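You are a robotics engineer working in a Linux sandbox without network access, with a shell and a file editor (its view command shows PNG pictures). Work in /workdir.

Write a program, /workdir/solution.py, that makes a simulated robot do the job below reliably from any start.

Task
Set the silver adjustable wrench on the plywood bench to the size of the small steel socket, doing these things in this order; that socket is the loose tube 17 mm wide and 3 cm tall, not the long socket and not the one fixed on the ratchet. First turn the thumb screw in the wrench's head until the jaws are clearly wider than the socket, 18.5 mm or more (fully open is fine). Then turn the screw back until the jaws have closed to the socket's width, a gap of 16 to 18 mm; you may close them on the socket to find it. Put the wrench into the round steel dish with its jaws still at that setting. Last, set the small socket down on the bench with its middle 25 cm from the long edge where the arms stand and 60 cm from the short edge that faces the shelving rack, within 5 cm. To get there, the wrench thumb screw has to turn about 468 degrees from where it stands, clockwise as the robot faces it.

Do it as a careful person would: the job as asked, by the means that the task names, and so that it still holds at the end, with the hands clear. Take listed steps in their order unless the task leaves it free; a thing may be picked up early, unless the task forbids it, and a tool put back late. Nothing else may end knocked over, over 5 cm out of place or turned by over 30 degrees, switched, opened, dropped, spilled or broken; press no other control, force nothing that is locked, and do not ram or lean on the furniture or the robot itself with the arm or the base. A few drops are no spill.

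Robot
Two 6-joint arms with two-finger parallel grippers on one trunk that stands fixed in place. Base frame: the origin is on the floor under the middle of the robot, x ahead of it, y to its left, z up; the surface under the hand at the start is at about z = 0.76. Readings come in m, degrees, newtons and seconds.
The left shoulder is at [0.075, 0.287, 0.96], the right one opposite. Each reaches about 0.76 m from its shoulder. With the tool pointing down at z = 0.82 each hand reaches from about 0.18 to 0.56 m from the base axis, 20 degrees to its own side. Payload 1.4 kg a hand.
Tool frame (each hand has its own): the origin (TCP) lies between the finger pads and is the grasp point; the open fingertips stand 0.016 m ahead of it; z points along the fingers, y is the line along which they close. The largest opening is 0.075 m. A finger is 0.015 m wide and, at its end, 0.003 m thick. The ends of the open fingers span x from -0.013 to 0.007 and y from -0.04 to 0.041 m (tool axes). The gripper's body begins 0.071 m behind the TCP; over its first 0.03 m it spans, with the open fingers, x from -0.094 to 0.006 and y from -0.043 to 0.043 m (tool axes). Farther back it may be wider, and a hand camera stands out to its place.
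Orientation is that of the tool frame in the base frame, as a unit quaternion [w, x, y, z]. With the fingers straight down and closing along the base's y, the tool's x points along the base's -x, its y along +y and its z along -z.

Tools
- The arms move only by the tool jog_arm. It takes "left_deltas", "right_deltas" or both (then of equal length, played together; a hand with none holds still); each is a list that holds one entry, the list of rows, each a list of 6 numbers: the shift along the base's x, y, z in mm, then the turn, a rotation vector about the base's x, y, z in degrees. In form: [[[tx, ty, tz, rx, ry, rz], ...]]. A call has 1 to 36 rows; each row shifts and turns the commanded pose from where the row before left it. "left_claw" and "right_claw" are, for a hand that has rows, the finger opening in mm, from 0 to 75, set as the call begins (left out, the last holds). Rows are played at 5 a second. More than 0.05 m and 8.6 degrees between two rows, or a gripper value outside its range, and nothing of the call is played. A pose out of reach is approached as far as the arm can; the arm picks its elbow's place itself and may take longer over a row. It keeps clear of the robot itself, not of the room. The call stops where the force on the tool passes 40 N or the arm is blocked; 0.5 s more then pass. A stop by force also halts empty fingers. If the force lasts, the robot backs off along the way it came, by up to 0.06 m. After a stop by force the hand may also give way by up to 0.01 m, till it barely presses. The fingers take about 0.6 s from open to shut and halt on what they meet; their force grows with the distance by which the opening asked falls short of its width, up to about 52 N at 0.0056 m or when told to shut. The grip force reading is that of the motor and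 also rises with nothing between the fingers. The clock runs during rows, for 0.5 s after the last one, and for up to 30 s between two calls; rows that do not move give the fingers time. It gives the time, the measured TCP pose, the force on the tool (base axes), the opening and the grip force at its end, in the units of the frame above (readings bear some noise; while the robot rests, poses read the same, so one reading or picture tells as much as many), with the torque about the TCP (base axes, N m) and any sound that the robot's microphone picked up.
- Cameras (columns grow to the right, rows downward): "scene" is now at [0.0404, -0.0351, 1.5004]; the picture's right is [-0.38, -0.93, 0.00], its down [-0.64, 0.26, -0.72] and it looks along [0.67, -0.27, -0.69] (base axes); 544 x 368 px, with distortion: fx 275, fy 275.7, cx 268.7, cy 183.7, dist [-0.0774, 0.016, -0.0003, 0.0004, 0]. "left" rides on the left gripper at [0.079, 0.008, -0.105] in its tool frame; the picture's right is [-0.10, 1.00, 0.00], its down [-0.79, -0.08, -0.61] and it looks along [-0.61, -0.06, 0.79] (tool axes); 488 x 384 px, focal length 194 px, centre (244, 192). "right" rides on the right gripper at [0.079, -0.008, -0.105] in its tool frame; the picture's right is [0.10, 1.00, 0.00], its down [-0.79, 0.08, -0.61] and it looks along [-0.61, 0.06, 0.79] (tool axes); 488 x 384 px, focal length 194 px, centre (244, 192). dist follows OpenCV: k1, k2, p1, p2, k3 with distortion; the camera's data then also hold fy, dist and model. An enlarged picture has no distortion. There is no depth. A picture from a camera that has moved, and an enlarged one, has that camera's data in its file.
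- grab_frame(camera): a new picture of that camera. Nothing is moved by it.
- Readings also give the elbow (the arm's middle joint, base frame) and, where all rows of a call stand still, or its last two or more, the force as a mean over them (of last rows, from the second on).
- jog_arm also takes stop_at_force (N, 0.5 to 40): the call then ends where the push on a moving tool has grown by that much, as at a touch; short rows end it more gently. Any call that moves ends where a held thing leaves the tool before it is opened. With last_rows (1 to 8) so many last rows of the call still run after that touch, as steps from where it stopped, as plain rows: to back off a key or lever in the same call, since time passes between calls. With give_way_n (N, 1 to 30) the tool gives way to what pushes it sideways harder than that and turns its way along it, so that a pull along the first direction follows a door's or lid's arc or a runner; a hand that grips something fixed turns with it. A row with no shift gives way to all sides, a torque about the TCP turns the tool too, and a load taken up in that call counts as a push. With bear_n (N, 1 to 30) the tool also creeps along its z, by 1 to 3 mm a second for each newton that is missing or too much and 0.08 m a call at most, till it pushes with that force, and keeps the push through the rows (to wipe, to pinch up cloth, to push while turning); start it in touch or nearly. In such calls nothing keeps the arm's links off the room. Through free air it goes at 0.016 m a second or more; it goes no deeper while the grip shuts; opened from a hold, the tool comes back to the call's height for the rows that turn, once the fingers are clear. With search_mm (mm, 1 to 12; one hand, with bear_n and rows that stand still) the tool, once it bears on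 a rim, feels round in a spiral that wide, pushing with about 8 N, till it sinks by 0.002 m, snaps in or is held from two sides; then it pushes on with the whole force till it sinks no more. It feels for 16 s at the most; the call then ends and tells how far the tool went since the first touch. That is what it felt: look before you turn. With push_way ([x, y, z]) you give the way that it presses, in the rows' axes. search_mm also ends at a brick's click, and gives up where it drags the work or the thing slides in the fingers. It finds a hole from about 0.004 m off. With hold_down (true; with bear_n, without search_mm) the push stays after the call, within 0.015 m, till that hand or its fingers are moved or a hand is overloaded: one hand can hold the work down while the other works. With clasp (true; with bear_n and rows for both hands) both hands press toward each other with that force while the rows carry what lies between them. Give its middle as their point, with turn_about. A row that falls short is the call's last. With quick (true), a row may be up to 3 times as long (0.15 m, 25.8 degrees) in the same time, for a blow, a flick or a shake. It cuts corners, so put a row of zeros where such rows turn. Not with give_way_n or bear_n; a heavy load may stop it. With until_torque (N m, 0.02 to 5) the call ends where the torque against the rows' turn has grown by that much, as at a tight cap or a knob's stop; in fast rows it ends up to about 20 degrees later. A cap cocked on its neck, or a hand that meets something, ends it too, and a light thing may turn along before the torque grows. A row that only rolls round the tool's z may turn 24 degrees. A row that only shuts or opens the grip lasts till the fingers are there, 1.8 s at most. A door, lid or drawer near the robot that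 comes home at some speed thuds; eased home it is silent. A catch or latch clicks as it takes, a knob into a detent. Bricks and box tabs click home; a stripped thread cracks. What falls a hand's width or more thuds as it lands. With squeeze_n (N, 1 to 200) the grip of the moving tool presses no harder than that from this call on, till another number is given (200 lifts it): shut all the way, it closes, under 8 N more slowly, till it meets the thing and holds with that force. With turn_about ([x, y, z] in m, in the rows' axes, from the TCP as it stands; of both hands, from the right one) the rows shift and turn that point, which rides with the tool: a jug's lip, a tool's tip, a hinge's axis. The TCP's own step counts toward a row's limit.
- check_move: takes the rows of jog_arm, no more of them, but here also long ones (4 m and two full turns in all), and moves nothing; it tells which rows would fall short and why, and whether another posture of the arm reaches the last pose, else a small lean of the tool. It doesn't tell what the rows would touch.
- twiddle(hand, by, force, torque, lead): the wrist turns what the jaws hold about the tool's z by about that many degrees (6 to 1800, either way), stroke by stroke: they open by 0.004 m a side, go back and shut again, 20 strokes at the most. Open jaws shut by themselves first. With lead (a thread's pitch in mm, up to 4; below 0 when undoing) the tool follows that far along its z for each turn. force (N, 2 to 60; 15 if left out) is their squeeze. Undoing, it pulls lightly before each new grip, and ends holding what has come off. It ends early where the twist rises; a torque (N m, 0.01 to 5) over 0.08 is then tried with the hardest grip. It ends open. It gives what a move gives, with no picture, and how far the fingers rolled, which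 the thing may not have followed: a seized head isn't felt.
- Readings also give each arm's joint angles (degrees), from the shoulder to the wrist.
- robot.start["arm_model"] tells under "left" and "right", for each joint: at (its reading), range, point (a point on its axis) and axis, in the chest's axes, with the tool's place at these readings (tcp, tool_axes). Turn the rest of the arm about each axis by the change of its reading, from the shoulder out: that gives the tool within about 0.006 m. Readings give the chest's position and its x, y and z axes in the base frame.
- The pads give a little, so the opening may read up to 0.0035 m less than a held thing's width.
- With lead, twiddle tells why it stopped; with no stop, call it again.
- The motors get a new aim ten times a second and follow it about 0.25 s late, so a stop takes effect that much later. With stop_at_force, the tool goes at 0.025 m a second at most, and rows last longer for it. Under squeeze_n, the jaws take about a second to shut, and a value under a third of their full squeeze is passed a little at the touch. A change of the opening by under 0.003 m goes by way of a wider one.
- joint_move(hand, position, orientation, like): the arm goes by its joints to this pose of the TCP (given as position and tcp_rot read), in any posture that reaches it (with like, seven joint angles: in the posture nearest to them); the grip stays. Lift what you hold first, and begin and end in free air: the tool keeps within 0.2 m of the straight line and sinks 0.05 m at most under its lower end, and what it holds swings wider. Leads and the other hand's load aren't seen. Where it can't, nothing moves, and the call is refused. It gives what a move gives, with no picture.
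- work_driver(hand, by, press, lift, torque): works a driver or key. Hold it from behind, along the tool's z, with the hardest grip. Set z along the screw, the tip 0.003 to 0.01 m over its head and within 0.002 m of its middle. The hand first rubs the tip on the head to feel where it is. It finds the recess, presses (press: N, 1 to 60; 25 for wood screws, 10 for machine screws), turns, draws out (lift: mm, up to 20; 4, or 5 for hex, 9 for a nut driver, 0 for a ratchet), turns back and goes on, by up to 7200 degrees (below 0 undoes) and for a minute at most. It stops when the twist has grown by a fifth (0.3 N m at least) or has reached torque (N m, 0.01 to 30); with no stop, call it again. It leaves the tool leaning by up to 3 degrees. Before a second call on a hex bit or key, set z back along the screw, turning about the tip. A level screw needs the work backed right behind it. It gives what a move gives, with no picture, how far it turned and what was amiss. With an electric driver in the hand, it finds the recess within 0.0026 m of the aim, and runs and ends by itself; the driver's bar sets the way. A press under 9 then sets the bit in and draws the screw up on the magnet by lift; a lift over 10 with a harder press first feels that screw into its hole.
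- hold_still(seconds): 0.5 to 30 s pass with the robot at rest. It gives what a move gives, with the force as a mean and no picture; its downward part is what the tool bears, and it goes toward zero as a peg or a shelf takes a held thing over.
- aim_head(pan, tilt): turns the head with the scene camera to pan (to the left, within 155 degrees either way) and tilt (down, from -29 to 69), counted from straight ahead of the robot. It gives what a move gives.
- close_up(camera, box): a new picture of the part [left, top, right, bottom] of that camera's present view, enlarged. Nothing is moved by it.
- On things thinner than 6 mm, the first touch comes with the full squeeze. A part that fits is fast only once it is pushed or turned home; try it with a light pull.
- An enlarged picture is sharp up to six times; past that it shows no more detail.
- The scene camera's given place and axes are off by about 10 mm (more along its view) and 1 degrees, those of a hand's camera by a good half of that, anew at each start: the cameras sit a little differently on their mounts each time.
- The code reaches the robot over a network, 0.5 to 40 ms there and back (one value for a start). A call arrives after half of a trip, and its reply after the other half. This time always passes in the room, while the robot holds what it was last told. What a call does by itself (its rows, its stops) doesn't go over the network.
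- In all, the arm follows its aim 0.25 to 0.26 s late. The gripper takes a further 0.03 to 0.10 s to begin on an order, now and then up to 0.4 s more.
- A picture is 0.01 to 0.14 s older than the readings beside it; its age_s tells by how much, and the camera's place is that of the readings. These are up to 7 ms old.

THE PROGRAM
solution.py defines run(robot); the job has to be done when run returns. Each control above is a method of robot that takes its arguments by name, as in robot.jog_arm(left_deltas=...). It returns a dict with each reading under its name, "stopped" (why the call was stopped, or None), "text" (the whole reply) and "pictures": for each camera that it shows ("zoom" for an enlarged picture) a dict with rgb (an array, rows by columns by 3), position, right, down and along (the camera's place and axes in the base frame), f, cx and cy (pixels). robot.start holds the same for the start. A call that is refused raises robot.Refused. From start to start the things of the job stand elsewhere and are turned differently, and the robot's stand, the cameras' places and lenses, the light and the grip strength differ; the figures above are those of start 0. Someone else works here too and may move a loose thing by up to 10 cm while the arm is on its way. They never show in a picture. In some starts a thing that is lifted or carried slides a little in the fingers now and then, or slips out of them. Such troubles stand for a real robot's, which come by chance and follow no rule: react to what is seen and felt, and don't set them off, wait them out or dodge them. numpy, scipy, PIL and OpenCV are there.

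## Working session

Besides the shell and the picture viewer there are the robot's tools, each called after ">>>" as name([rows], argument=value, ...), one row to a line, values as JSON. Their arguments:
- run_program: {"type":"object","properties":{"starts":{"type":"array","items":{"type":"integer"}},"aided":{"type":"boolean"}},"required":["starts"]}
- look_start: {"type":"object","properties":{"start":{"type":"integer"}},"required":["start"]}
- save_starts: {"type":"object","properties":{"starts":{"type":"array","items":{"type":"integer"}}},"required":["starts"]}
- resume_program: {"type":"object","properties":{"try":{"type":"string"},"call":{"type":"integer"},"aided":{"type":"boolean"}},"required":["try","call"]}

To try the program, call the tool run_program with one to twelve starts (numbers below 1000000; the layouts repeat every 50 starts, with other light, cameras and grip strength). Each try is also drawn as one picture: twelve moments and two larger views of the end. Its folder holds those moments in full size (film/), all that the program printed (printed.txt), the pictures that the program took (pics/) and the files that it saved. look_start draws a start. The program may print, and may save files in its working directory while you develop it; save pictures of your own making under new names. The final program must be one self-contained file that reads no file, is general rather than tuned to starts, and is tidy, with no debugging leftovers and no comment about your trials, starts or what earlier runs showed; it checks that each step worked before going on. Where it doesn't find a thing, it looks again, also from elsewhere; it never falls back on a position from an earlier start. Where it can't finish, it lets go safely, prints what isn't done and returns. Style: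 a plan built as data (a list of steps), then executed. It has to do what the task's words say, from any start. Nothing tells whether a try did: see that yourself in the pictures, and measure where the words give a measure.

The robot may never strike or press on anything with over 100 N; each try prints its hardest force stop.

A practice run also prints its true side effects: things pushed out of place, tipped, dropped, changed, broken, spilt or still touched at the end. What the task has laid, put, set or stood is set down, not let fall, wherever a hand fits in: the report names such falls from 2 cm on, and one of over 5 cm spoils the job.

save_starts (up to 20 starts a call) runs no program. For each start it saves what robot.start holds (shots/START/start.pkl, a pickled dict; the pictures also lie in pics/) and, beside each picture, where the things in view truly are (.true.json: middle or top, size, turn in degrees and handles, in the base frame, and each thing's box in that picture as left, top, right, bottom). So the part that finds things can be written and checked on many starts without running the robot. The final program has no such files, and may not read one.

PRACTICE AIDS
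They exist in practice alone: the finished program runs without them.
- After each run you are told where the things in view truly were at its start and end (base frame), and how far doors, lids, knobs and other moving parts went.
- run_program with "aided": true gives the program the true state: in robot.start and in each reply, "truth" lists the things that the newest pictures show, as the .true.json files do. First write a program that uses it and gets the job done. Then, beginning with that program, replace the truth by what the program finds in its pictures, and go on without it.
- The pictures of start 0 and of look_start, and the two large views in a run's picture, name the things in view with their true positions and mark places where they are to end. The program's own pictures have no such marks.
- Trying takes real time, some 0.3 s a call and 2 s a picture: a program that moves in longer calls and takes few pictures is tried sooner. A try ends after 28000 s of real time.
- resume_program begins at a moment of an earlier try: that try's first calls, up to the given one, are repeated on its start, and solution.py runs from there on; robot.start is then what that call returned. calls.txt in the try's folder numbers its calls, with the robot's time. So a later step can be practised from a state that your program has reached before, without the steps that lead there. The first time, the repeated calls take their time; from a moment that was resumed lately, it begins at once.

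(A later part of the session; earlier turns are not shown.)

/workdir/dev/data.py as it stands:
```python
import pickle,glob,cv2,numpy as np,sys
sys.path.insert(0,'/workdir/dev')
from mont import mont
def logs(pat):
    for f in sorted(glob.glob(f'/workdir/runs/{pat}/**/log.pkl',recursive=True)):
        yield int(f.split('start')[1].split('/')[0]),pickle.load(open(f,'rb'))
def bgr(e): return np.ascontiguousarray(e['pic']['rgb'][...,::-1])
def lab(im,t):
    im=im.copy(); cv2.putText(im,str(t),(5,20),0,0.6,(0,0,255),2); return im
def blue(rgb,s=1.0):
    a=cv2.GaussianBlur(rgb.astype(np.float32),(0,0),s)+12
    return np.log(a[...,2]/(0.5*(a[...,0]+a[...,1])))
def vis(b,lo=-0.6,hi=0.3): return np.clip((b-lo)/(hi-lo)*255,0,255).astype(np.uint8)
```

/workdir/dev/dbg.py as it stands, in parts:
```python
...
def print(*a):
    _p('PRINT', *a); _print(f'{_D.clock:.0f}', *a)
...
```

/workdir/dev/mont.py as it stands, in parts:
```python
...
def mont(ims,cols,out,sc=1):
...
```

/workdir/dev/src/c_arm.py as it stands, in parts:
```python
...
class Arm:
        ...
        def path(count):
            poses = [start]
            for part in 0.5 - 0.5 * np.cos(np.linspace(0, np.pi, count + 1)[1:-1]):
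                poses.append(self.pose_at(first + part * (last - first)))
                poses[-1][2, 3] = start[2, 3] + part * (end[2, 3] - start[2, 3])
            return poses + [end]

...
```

```bash
cd /workdir; grep -v "stroke\|down miss\|inspect" runs/019_start205/log.txt | grep -v "NOT FOUND" | cut -c1-280 | tail -50
```

```text
 466.9 #401 touch 24.4>29.9 20.4>25.6 16.4>23.5 12.4>23.3 [-0.3, -0.8, 3.7]
 468.6 #402 fingers to 0.021 0.021 at [565.  187.5 783.1] aim [ -3.8   5.8 -10.7]
 469.3 #403 touch 12.4>23.1 8.4>22.6 [1.7, -1.7, 6.1]
 471.0 #404 fingers to 0.0 0.0 at [566.2 187.4 782.6] aim [ -5.    5.9 -14.2]
 471.0 #404 PRINT Setback while trying to set the socket down at its place: the socket is not in the fingers
 472.9 #405 >> None ['heard: thud, thud'] [-3.8, 1.0, -2.9] [0.4, 0.2, -0.4] [12.6, 50.6, 0.0, 61.0, 50.1, 93.8, 12.0] [-56.5, -5.3, 0.0, 105.5, 79.7, 90.3, -1.4]
 478.2 #407 scan dish 1.00 0.97 [ 467.3 -201.9  760.5] err [ 16.3 -11.9   0.5] 
 478.2 #408 detail 0.0597
 481.2 #425 scan dish 1.00 0.97 [ 461.9 -189.   760.7] err [10.9  1.   0.7] 
 481.2 #426 detail 0.0607
 484.5 #443 scan dish 1.00 0.96 [ 460.6 -184.1  760.6] err [9.6 5.9 0.6] 
 484.5 #444 detail 0.0675
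 484.5 #458 PRINT Setback while trying to set the socket down at its place: the socket was not found
 484.5 #459 scan dish 1.00 0.96 [ 460.6 -184.1  760.6] err [9.6 5.9 0.6] 
 484.5 #460 detail 0.0670
 489.4 #477 scan dish 1.00 0.96 [ 462.1 -189.   760.7] err [11.1  1.   0.7] 
 489.4 #478 detail 0.0622
 492.4 #495 scan dish 1.00 0.97 [ 460.7 -184.1  760.5] err [9.7 5.9 0.5] 
 492.4 #496 detail 0.0625
 492.4 #510 PRINT Setback while trying to set the socket down at its place: the socket was not found
 492.4 #511 scan dish 1.00 0.97 [ 460.7 -184.1  760.5] err [9.7 5.9 0.5] 
 492.4 #512 detail 0.0624
 497.1 #529 scan dish 1.00 0.97 [ 462.  -189.1  760.7] err [11.   0.9  0.7] 
 497.1 #530 detail 0.0602
 500.2 #547 scan dish 1.00 0.97 [ 460.8 -184.   760.5] err [9.8 6.  0.5] 
 500.2 #548 detail 0.0693
 500.2 #562 PRINT Setback while trying to set the socket down at its place: the socket was not found
 500.2 #563 scan dish 1.00 0.97 [ 460.8 -184.   760.5] err [9.8 6.  0.5] 
 500.2 #564 detail 0.0683
 504.7 #581 scan dish 1.00 0.94 [ 462.  -189.2  760.7] err [11.   0.8  0.7] 
 504.7 #582 detail 0.0633
 507.7 #599 scan dish 1.00 0.97 [ 460.9 -184.3  760.5] err [9.9 5.7 0.5] 
 507.7 #600 detail 0.0665
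 507.7 #614 PRINT Setback while trying to set the socket down at its place: the socket was not found
 507.7 #615 scan dish 1.00 0.97 [ 460.9 -184.3  760.5] err [9.9 5.7 0.5] 
 507.7 #616 detail 0.0660
 512.5 #633 scan dish 1.00 0.96 [ 462.  -189.2  760.8] err [11.   0.8  0.8] 
 512.5 #634 detail 0.0638
 515.5 #651 scan dish 1.00 0.96 [ 460.7 -183.9  760.6] err [9.7 6.1 0.6] 
 515.5 #652 detail 0.0634
 515.5 #666 PRINT Setback while trying to set the socket down at its place: the socket was not found
 515.5 #667 scan dish 1.00 0.96 [ 460.7 -183.9  760.6] err [9.7 6.1 0.6] 
 515.5 #668 detail 0.0635
 520.2 #685 scan dish 1.00 0.97 [ 461.8 -188.8  760.7] err [10.8  1.2  0.7] 
 520.2 #686 detail 0.0608
 523.3 #703 scan dish 1.00 0.96 [ 460.9 -183.9  760.5] err [9.9 6.1 0.5] 
 523.3 #704 detail 0.0645
 523.3 #718 PRINT Setback while trying to set the socket down at its place: the socket was not found
 523.3 #718 PRINT Not done: set the socket down at its place; take the hands away
 523.3 #718 end {'adjustable wrench': {'centre': [0.474, -0.185, 0.794], 'tilt': 13, 'foot_top_z': [0.771, 0.817]}, 'steel parts dish': {'centre': [0.451, -0.19, 0.781], 'tilt': 0, 'foot_top_z': [0.76, 0.802]}, 'small 7/16 inch socket': {'centre': [0.611, -0.686, 0.009], 'tilt': 
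```

```bash
cd /workdir; for s in 205 255; do echo == $s; grep -v "stroke\|down miss\|inspect" runs/019_start$s/log.txt | grep -v "NOT FOUND" | awk '/leg socket/{f=1} f' | head -32 | cut -c1-250; done; ls runs/019_start255/film
```

```text
== 205
 396.8 #346 leg socket left [500.4  -3.6 777.1] p20 y-30 -> [553.7 238.6 777.1] p20 y0 last 
 403.6 #349 look socket 0.58 1.00 [520.2 -45.4 763.7] err [ 10.2 -24.4   3.7] 
 405.5 #351 look socket 1.00 1.00 [521.1 -48.6 765.1] err [ 11.1 -27.6   5.1] 
 405.5 #351 PRINT Setback while trying to set the socket down at its place: the place is out of the left arm's reach
 413.8 #354 scan dish 1.00 0.97 [ 462.1 -215.   760.5] err [ 11.1 -25.    0.5] 
 413.8 #355 detail 0.0572
 413.8 #356 scan socket 1.00 1.00 [520.2 -45.4 760. ] err [ 10.2 -24.4  -0. ] 
 413.8 #356 leg socket left [517.3 -40.4 776.9] p28 y-60 -> [568.5 199.5 776.9] p28 y0 last 
 420.8 #358 look socket 1.00 0.92 [515.  -49.7 763.9] err [  5.  -28.7   3.9] 
 422.7 #361 look socket 1.00 1.00 [511.1 -46.4 765.1] err [  1.1 -25.4   5.1] 
 427.2 #367 touch 24.1>32.3 20.1>28.4 16.1>27.0 12.1>27.0 [0.1, 0.7, 4.0]
 428.9 #368 fingers to 0.021 0.0216 at [512.9 -42.6 787.1] aim [ -4.4   0.7 -15. ]
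 429.6 #369 touch 12.1>27.1 8.1>26.5 [-5.7, 4.8, 5.4]
 431.3 #370 fingers to 0.0 0.015 at [513.6 -43.1 786.7] aim [ -5.1   1.2 -18.6]
 431.3 #370 leg socket left [509.2 -49.7 776.9] p28 y-0 -> [563.3 195.2 776.9] p28 y0 last 
 445.2 #384 touch 42.7>39.2 38.7>37.2 34.7>37.6 30.7>35.7 26.7>32.0 22.7>27.6 18.7>25.8 14.7>25.3 [-2.1, 0.8, 5.5]
 446.9 #385 fingers to 0.04 0.0398 at [565.1 201.3 786. ] aim [ -1.8  -6.1 -11.3]
 455.0 #389 scan dish 1.00 0.97 [ 456.9 -219.3  760.6] err [  5.9 -29.3   0.6] 
 455.0 #390 detail 0.0594
 455.0 #391 scan socket 1.00 1.00 [557.8 172.5 760. ] err [  3.8 -26.5   0. ] 
 455.0 #391 leg socket left [552.5 172.5 777.1] p20 y-0 -> [563.7 195.2 777.1] p20 y0 last 
 460.7 #393 look socket 1.00 1.00 [568.1 189.9 760.6] err [14.1 -9.1  0.6] 
 462.7 #396 look socket 1.00 1.00 [566.5 193.3 760.3] err [12.5 -5.7  0.3] 
 466.9 #401 touch 24.4>29.9 20.4>25.6 16.4>23.5 12.4>23.3 [-0.3, -0.8, 3.7]
 468.6 #402 fingers to 0.021 0.021 at [565.  187.5 783.1] aim [ -3.8   5.8 -10.7]
 469.3 #403 touch 12.4>23.1 8.4>22.6 [1.7, -1.7, 6.1]
 471.0 #404 fingers to 0.0 0.0 at [566.2 187.4 782.6] aim [ -5.    5.9 -14.2]
 471.0 #404 PRINT Setback while trying to set the socket down at its place: the socket is not in the fingers
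 472.9 #405 >> None ['heard: thud, thud'] [-3.8, 1.0, -2.9] [0.4, 0.2, -0.4] [12.6, 50.6, 0.0, 61.0, 50.1, 93.8, 12.0] [-56.5, -5.3, 0.0, 105.5, 79.7, 90.3, -1.4]
 478.2 #407 scan dish 1.00 0.97 [ 467.3 -201.9  760.5] err [ 16.3 -11.9   0.5] 
 478.2 #408 detail 0.0597
 481.2 #425 scan dish 1.00 0.97 [ 461.9 -189.   760.7] err [10.9  1.   0.7] 
== 255
 297.3 #262 leg socket left [500.1  -4.  777.1] p20 y-30 -> [551.6 236.1 777.1] p20 y1 last 
 304.2 #264 look socket 0.69 1.00 [516.4 -42.1 765.2] err [  6.4 -21.1   5.2] 
 305.9 #266 look socket 1.00 1.00 [516.3 -44.3 762.5] err [  6.3 -23.3   2.5] 
 305.9 #266 PRINT Setback while trying to set the socket down at its place: the place is out of the left arm's reach
 314.1 #269 scan dish 1.00 0.95 [ 458.7 -212.4  760.2] err [  7.7 -22.4   0.2] 
 314.1 #270 detail 0.0629
 314.1 #271 scan socket 1.00 1.00 [516.3 -42.  760. ] err [  6.3 -21.   -0. ] 
 314.1 #271 leg socket left [513.5 -37.  776.9] p28 y-60 -> [562.9 200.6 776.9] p28 y1 last 
 320.9 #273 look socket 1.00 0.92 [513.9 -46.1 763.9] err [  3.9 -25.1   3.9] 
 322.8 #276 look socket 1.00 1.00 [510.7 -44.  764.8] err [  0.7 -23.    4.8] 
 327.5 #282 touch 25.1>32.0 21.1>29.4 17.1>27.6 13.1>27.1 [0.8, -0.2, 5.4]
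 329.2 #283 fingers to 0.021 0.021 at [514.3 -41.8 786.9] aim [ -5.5   1.1 -13.8]
 329.9 #284 touch 13.1>26.9 9.1>26.7 [5.1, -1.3, 5.4]
 331.6 #285 fingers to 0.0 0.0151 at [515.  -41.7 786.6] aim [ -6.2   1.  -17.5]
 331.6 #285 leg socket left [508.2 -46.1 776.9] p28 y-0 -> [560.5 196.5 776.9] p28 y1 last 
 344.7 #298 touch 42.6>39.9 38.6>38.6 34.6>36.4 30.6>35.4 26.6>32.3 22.6>27.6 18.6>26.1 14.6>25.6 [0.3, -0.9, 4.8]
 346.4 #299 fingers to 0.04 0.0398 at [563.2 199.3 786.1] aim [ -2.7  -2.8 -11.5]
 354.6 #303 scan dish 1.00 0.96 [ 456.2 -216.4  760.2] err [  5.2 -26.4   0.2] 
 354.6 #304 detail 0.0628
 354.6 #305 scan socket 1.00 1.00 [555.  175.4 760. ] err [  3.  -24.6  -0. ] 
 354.6 #305 leg socket left [549.7 175.4 777.1] p20 y-0 -> [560.9 196.5 777.1] p20 y1 last 
 360.0 #307 look socket 1.00 0.98 [567.2 191.3 760. ] err [15.2 -8.7 -0. ] 
 361.4 #309 look socket 1.00 1.00 [564.7 193.8 760.4] err [12.7 -6.2  0.4] 
 365.4 #314 touch 21.0>27.2 17.0>23.6 13.0>23.3 [-0.3, -0.5, 3.3]
 367.1 #315 fingers to 0.021 0.0211 at [563.2 187.8 783. ] aim [ -2.5   6.  -10. ]
 367.8 #316 touch 13.0>23.0 9.0>22.7 [-4.0, 0.5, 4.7]
 369.5 #317 fingers to 0.0 0.0002 at [564.8 188.5 782.9] aim [ -4.1   5.3 -13.9]
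 369.5 #317 PRINT Setback while trying to set the socket down at its place: the socket is not in the fingers
 376.8 #320 scan dish 1.00 0.96 [ 468.5 -200.5  760.2] err [ 17.5 -10.5   0.2] 
 376.8 #321 detail 0.0647
 379.7 #338 scan dish 1.00 0.96 [ 450.  -172.   760.3] err [-1.  18.   0.3] 
 379.7 #339 detail 0.0635
00_0s.png
01_30s.png
02_51s.png
03_91s.png
04_129s.png
05_179s.png
06_223s.png
07_314s.png
08_388s.png
09_406s.png
10_414s.png
11_423s.png
```

```bash
cd /workdir; grep -h ">>" runs/*/log.txt | sed 's/^ *[0-9.]* #[0-9]* //' | sed 's/\] \[.*//' | cut -c1-160 | sort | uniq -c | sort -rn | head -30; echo; grep -l "thud" runs/*/log.txt; echo; grep -h "PRINT" runs/01[4-9]*/log.txt | sed 's/.*PRINT//' | sort | uniq -c | sort -rn; ls runs | wc -l
```

```text
    509 >> None ['stops so far: 1, the hardest at 40 N']
      2 >> stopped in row 1 (left hand): the force on the tool passed its limit at 40 N (the readings are from after the stop); the commanded pose is now the measured o
      2 >> None [
      1 >> stopped in row 2 (right hand): the force on the tool passed its limit at 40 N (the readings are from after the stop); the commanded pose is now the measured 
      1 >> stopped in row 2 (left hand): the force on the tool passed its limit at 40 N (the readings are from after the stop); the commanded pose is now the measured o
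      1 >> None ['right hand out of reach, approached as far as the arm can: row 29 (row 29: joint 4 at its end (1 is at the shoulder); short by 0.009 m and 0.0 degrees
      1 >> None ['right hand out of reach, approached as far as the arm can: row 29 (row 29: joint 4 at its end (1 is at the shoulder); short by 0.005 m and 0.0 degrees
      1 >> None ['right hand out of reach, approached as far as the arm can: row 2 (row 2: joint 4 at its end (1 is at the shoulder); short by 0.009 m and 0.0 degrees)'
      1 >> None ['right hand out of reach, approached as far as the arm can: row 1 (row 1: joint 4 at its end (1 is at the shoulder); short by 0.006 m and 0.0 degrees)'
      1 >> None ['right hand out of reach, approached as far as the arm can: row 1 (row 1: joint 4 at its end (1 is at the shoulder); short by 0.005 m and 0.0 degrees)'
      1 >> None ['right hand out of reach, approached as far as the arm can: row 1 (row 1: joint 4 at its end (1 is at the shoulder); short by 0.004 m and 0.0 degrees)'
      1 >> None ['heard: thud, thud'
      1 >> None ["left hand out of reach, approached as far as the arm can: row 1 (row 1: the arm can't take that pose from this posture; short by 0.0 m and 3.0 degrees

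runs/019_start205/log.txt

     29  Done.
     24  Setback while trying to open the jaws: the socket was not found
     18  Setback while trying to open the jaws: something holds the left hand back
     13  Setback while trying to open the jaws: neither arm has a way to move the wrench
     12  Setback while trying to set the socket down at its place: the socket was not found
     11  Setback while trying to put the wrench into the dish: the wrench is not where it was
      8  Setback while trying to set the socket down at its place: neither arm has a way to move the socket
      7  Not done: open the jaws; close the jaws to the socket's width; put the wrench into the dish; set the socket down at its place; take the hands away
      6  Setback while trying to put the wrench into the dish: the dish is not where it was
      6  Setback while trying to exp: the wrench's jaws are not in sight
      5  Setback while trying to open the jaws: the fingertip does not get over the screw
      3  Setback while trying to set the socket down at its place: the place is out of the left arm's reach
      3  Setback while trying to open the jaws: the place is out of the left arm's reach
      3  Not done: set the socket down at its place; take the hands away
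      2  Setback while trying to set the socket down at its place: the socket is not in the fingers
      2  Setback while trying to close the jaws to the socket's width: the fingertip does not get over the screw
      2  Not done: put the wrench into the dish; set the socket down at its place; take the hands away
      1  Setback while trying to put the wrench into the dish: the right arm stopped: stopped in row 2 (right hand): the force on the tool passed its limit at 40 N (the readings are from after the stop); the commanded pose is now the measured one
      1  Setback while trying to open the jaws: the wrench is not in the fingers
      1  Setback while trying to open the jaws: the place is out of the right arm's reach
      1  Setback while trying to open the jaws: the left arm stopped: stopped in row 1 (left hand): the force on the tool passed its limit at 40 N (the readings are from after the stop); the commanded pose is now the measured one
      1  Setback while trying to open the jaws: something holds the right hand back
      1  Setback while trying to exp: the left arm stopped: stopped in row 2 (left hand): the force on the tool passed its limit at 40 N (the readings are from after the stop); the commanded pose is now the measured one
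      1  Not done: exp; close the jaws to the socket's width; put the wrench into the dish; set the socket down at its place; take the hands away
79
```

```bash
cd /workdir; for s in 212 206 210; do echo == $s; grep -B7 -m1 "Setback" runs/019_start$s/log.txt | cut -c1-220; done; cat dev/an3.py
```

```text
== 212
  24.9 #16 look wrench 1.00 0.93 [433.2  96.6 760.5] err [-0.   0.8  0.5] yaw 2.5 gap 15.71 true 15.65
  27.8 #19 look wrench 1.00 0.88 [433.9  96.7 761.2] err [0.7 0.9 1.2] yaw 2.7 gap 15.47 true 15.65
  33.8 #26 touch 21.1>27.9 17.1>25.0 13.1>22.6 9.1>18.5 5.1>18.2 [-1.8, -3.1, 4.7]
  35.5 #27 fingers to 0.018500000000000003 0.0188 at [438.  123.9 778.4] aim [ -4.1  -1.3 -13.3]
  36.2 #28 touch 5.1>18.4 1.1>18.1 [-4.2, -5.2, 3.7]
  38.0 #29 fingers to 0.0 0.0143 at [437.5 124.3 778.2] aim [ -3.6  -1.7 -17.1]
  38.0 #29 leg wrench right [435.4 119.9 776.9] p29 y78 -> [ 435.4 -343.6  776.9] p29 y56 last lean 0 along 32
  43.1 #32 PRINT Setback while trying to open the jaws: something holds the right hand back
== 206
  16.2 #13 scan dish 1.00 1.00 [ 511.3 -164.8  760.4] err [-12.7   1.2   0.4] 
  16.2 #13 scan wrench 0.92 1.00 [550.  117.3 760.1] err [-15.7   2.5   0.1] yaw 3.3 gap 16.17 true 15.65
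  16.2 #13 scan socket 1.00 1.00 [435.6 -17.8 760. ] err [-13.4   1.2  -0. ] 
  16.2 #14 detail 0.0012
  16.2 #14 leg wrench left [535.3 150.  776.8] p10 y-70 -> [374.1 -79.6 776.8] p10 y-84 last lean 0 along 32
  24.5 #16 look wrench 1.00 0.99 [560.5 118.1 750.1] err [-5.2  3.3 -9.9] yaw 1.5 gap 16.14 true 15.65
  27.4 #19 look wrench 0.99 0.97 [564.9 114.9 751. ] err [-0.8  0.2 -9. ] yaw 1.7 gap 15.82 true 15.65
  27.4 #19 PRINT Setback while trying to open the jaws: the place is out of the left arm's reach
== 210
 306.5 #263 scan socket 1.00 1.00 [ 362.1 -156.3  760. ] err [ 4.1  8.7 -0. ] 
 306.5 #264 scan dish 1.00 0.97 [ 579.4 -223.1  760.4] err [2.4 5.9 0.4] 
 306.5 #265 detail 0.0417
 306.5 #266 scan socket 1.00 1.00 [ 362.1 -156.2  760. ] err [ 4.1  8.8 -0. ] 
 306.5 #266 leg socket left [ 359.4 -151.6  777.1] p20 y-60 -> [569.  130.3 777.1] p20 y-16 last 
 314.8 #268 look socket NOT FOUND 1.00 0.23
 314.8 #269 look socket 0.58 0.96 [ 354.2 -205.3  762.1] err [ -3.8 -40.3   2.1] 
 314.8 #269 PRINT Setback while trying to set the socket down at its place: the place is out of the left arm's reach
import glob,re,numpy as np
rows=[]
for f in sorted(glob.glob('/workdir/runs/01[6-9]_*/log.txt')):
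    leg=None
    for l in open(f):
        m=re.search(r'leg (\w+) (\w+) \[(.*?)\] p(-?\d+) .*-> \[(.*?)\] p(-?\d+)',l)
        if m: leg=m
        m=re.search(r'fingers to (0.0|0.04) .* at \[(.*?)\]',l)
        if m and leg:
            p=np.array(m[2].split(),float);nom=np.array(leg[3 if m[1]=='0.0' else 5].split(),float)
            if nom[2]>795: continue
            b=np.array([75,287 if leg[2]=='left' else -287]);rows.append((np.linalg.norm(p[:2]-b),p[2]-nom[2],leg[2]=='left',m[1]=='0.0',float(leg[4])))
A=np.array(rows)
for side in (1,0):
  for lo,hi in ((300,400),(400,450),(450,500),(500,550),(550,700)):
    a=A[(A[:,0]>=lo)&(A[:,0]<hi)&(A[:,2]==side)]
    if len(a): print('left' if side else 'right',lo,len(a),np.percentile(a[:,1],[0,25,50,75,100]).round(1))
```

```bash
cd /workdir; cat dev/sh.py; cat dev/sub.py; cat dev/lib.py | head -40; python3 - <<'E'
import pickle,cv2,numpy as np
S,R=pickle.load(open('runs/019_start255/shots.pkl','rb'))
print(len(S)); 
idx=[i for i,(l,_) in enumerate(S) if 'socket' in l]
print([(i,S[i][0]) for i in idx[:22]])
E
```

```text
import sys,glob,pickle,cv2,re
sys.path.insert(0,'/workdir/dev');from mont import mont
ims=[]
for f in sorted(glob.glob(f'/workdir/runs/{sys.argv[1]}/**/shots.pkl',recursive=True)):
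    S=[cv2.imdecode(j,1) for l,j in pickle.load(open(f,'rb'))[0] if re.search(sys.argv[2],l)]
    S=eval('S['+(sys.argv[3] if len(sys.argv)>3 else ':')+']')
    for im in S: cv2.putText(im,f.split('start')[1].split('/')[0],(5,45),0,0.6,(255,0,0),2)
    ims+=[cv2.resize(im,(488,int(im.shape[0]*488/im.shape[1]))) for im in S]
print(len(ims));n=len(ims);cols=3 if n<=6 else 4 if n<=12 else 5 if n<=20 else 6
mont(ims[:30],cols,'/workdir/dev/m.png',min(1,1700/cols/488))
def sub(f,a,b):
    f='/workdir/dev/'+f; s=open(f).read(); assert s.count(a)==1,(f,a,s.count(a)); open(f,'w').write(s.replace(a,b))
def cut(f,a,b,new):
    f='/workdir/dev/'+f; s=open(f).read(); i=s.index(a); j=s.index(b,i) if b else len(s); open(f,'w').write(s[:i]+new+s[j:])
import sys,time,glob; sys.path.insert(0,'/workdir/dev')
from data import logs,bgr,lab,mont,vis,pickle
for f in sorted(glob.glob('/workdir/dev/src/[a-y]_*.py')): exec(compile(open(f).read(),f,'exec'))
np.set_printoptions(precision=4,suppress=True,linewidth=200)
def tool_of(e):
    st=e['state'];c=e['cam'];w,x,y,z=st[c+'_tcp_rot'];m=np.eye(4);m[:3,:3]=Rotation.from_quat([x,y,z,w]).as_matrix();m[:3,3]=st[c+'_position'];return m,st[c+'_opening']
def draw(view,P,im,col=(0,0,255)):
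    for u in view.project(P.reshape(-1,3)):
        if np.abs(u).max()<5000: cv2.circle(im,tuple(int(k) for k in np.round(u*8)),6,col,-1,cv2.LINE_AA,3)
    return im
def truth_pose(T,name):
    T={t['name']:t for t in T}
    if name=='wrench' and 'adjustable wrench' in T:
        t=T['adjustable wrench'];return frame([*t['centre'][:2],BENCH_Z],t['yaw'])@frame((0.039,0.001,0),115)
    k={'dish':'steel parts dish','socket':'small 7/16 inch socket'}.get(name)
    if k in T: return frame([*T[k]['centre'][:2],BENCH_Z])
    if name=='bench' and 'plywood bench top' in T:
        t=T['plywood bench top'];return frame(t['top'],t['yaw']+90)@frame((-0.23,0.76,0))
340
[(2, 'scan socket 1.00 1.00'), (7, 'scan socket 1.00 1.00'), (33, 'scan socket 1.00 1.00'), (39, 'scan socket 1.00 1.00'), (41, 'scan socket 1.00 1.00'), (42, 'look socket 0.69 1.00'), (43, 'look socket 1.00 1.00'), (45, 'scan socket 1.00 1.00'), (46, 'look socket 1.00 0.92'), (47, 'look socket 1.00 1.00'), (49, 'scan socket 1.00 1.00'), (50, 'look socket 1.00 0.98'), (51, 'look socket 1.00 1.00'), (53, 'scan socket 1.00 0.54 NO'), (54, 'scan socket 1.00 0.52 NO'), (55, 'scan socket 1.00 0.35 NO'), (56, 'scan socket 1.00 0.52 NO'), (57, 'scan socket 1.00 0.65 NO'), (58, 'scan socket 1.00 0.69 NO'), (59, 'scan socket 0.96 0.13 NO'), (60, 'scan socket 0.35 0.88 NO'), (61, 'scan socket 1.00 0.56 NO')]
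```

```bash
cd /workdir; python3 - <<'E'
import pickle,cv2,numpy as np,sys
sys.path.insert(0,'dev');from mont import mont
S,R=pickle.load(open('runs/019_start255/shots.pkl','rb'))
ims=[cv2.imdecode(S[i][1],1) for i in (47,50,51,53,55,57)]
ims=[cv2.resize(im,(544,int(im.shape[0]*544/im.shape[1]))) for im in ims]
mont(ims,3,'dev/m.png',1)
E
```

```text
(no output)
```

View /workdir/dev/m.png

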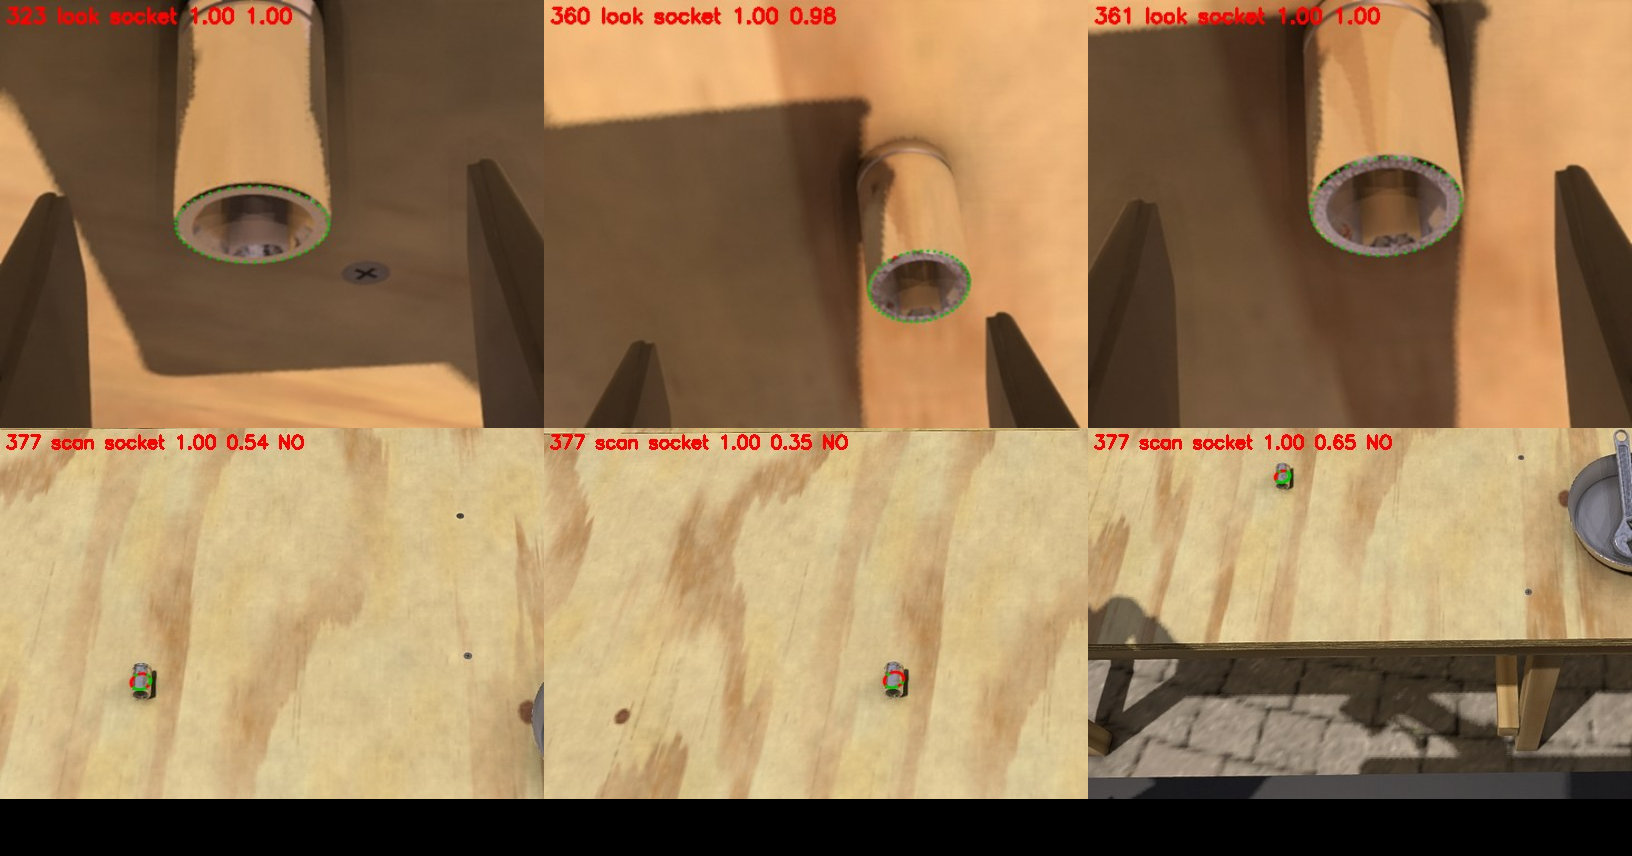

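```bash
cd /workdir; cat > solution.py <<'E'
def run(robot):
    robot.hold_still(seconds=0.5)
E
sed -n 315,324p runs/019_start255/calls.txt | cut -c1-150
```

```text
315 367.1 s jog_arm
316 367.8 s jog_arm
317 369.5 s jog_arm
318 371.4 s jog_arm
319 376.8 s jog_arm
320 376.8 s close_up
321 376.8 s close_up
322 376.9 s close_up
323 377.0 s close_up
324 377.1 s close_up
```

>>> resume_program(try="019_start255", call=319, aided=true)

```text
start 255: the program ran to its end; ended at 378 s after 1 calls; force stops 0; side effects: small socket on the floor; picture: runs/020_start255/film.png
truly, at the start (base frame, m): adjustable wrench middle [0.622, 0.029, 0.765], turned -72.0 degrees; steel parts dish middle [0.451, -0.19, 0.781], turned -45.0 degrees; small 7/16 inch socket middle [0.51, -0.021, 0.774], turned -61.0 degrees; plywood bench top top [0.55, 0.06, 0.76], turned -90.0 degrees
truly, at the end (base frame, m): adjustable wrench middle [0.475, -0.188, 0.794], turned 179.0 degrees; steel parts dish middle [0.451, -0.19, 0.781], turned -45.0 degrees; plywood bench top top [0.55, 0.06, 0.76], turned -90.0 degrees; wrench sliding jaw middle [0.421, -0.201, 0.781], slid to 0.0181 (shut 0.0, open 0.022)
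truly, parts that move: hose connector release collar slides from 0 (shut) to 4 (open) mm: -0 at the start, -0 to -0 on the way, -0 at the end; wrench sliding jaw slides from 0 (shut) to 22 (open) mm: 18.1 at the start, 18.1 to 18.1 on the way, 18.1 at the end
```

```bash
cd /workdir; tail -1 runs/019_start255/log.txt; grep inspect runs/019_start255/log.txt | tail -3 | cut -c1-200; for s in 206 207 210 212 213 214 217 219; do tail -1 runs/019_start$s/log.txt | grep -o "'wrench thumb screw.*" | cut -c1-200; done
```

```text
 421.6 #631 end {'adjustable wrench': {'centre': [0.477, -0.188, 0.795], 'tilt': 14, 'foot_top_z': [0.771, 0.818]}, 'steel parts dish': {'centre': [0.451, -0.19, 0.781], 'tilt': 0, 'foot_top_z': [0.76, 0.802]}, 'small 7/16 inch socket': {'centre': [0.52, 0.216, 0.769], 'tilt': 90, 'foot_top_z': [0.757, 0.78]}, 'wrench thumb screw': {'centre': [0.439, -0.188, 0.786], 'now': 1824.4}, 'wrench sliding jaw': {'centre': [0.422, -0.2, 0.781], 'now': 0.0172}}
 229.6 #207 inspect wrench 0.59 0.99 [419.5 -52.3 758.8] err [-3.9  6.5 -1.2] yaw -1.1 gap 18.15 true 18.27
 236.3 #213 inspect wrench 0.59 0.99 [419.2 -52.4 759.3] err [-4.2  6.3 -0.7] yaw -1.1 gap 17.43 true 17.69
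 242.8 #219 inspect wrench 0.59 0.99 [419.  -52.3 759.6] err [-4.4  6.5 -0.4] yaw -1.0 gap 16.91 true 17.23
'wrench thumb screw': {'centre': [0.505, -0.171, 0.785], 'now': 1800.9}, 'wrench sliding jaw': {'centre': [0.488, -0.183, 0.781], 'now': 0.017}}
'wrench thumb screw': {'centre': [0.415, -0.164, 0.785], 'now': 1782.9}}
'wrench thumb screw': {'centre': [0.568, -0.237, 0.786], 'now': 1786.1}}
'wrench thumb screw': {'centre': [0.401, -0.12, 0.786], 'now': 1836.3}, 'adjustable wrench': {'centre': [0.431, -0.143, 0.795], 'tilt': 14, 'foot_top_z': [0.771, 0.82]}, 'steel parts dish': {'centre':
'wrench thumb screw': {'centre': [0.437, -0.285, 0.785], 'now': 1834.1}}
'wrench thumb screw': {'centre': [0.4, -0.19, 0.785], 'now': 1837.1}, 'wrench sliding jaw': {'centre': [0.383, -0.202, 0.781], 'now': 0.0174}}
'wrench thumb screw': {'centre': [0.551, -0.148, 0.785], 'now': 1805.0}, 'wrench sliding jaw': {'centre': [0.539, -0.164, 0.781], 'now': 0.017}}
'wrench thumb screw': {'centre': [0.301, -0.173, 0.786], 'now': 1780.7}, 'adjustable wrench': {'centre': [0.338, -0.171, 0.795], 'tilt': 14, 'foot_top_z': [0.771, 0.819]}, 'steel parts dish': {'centre
```

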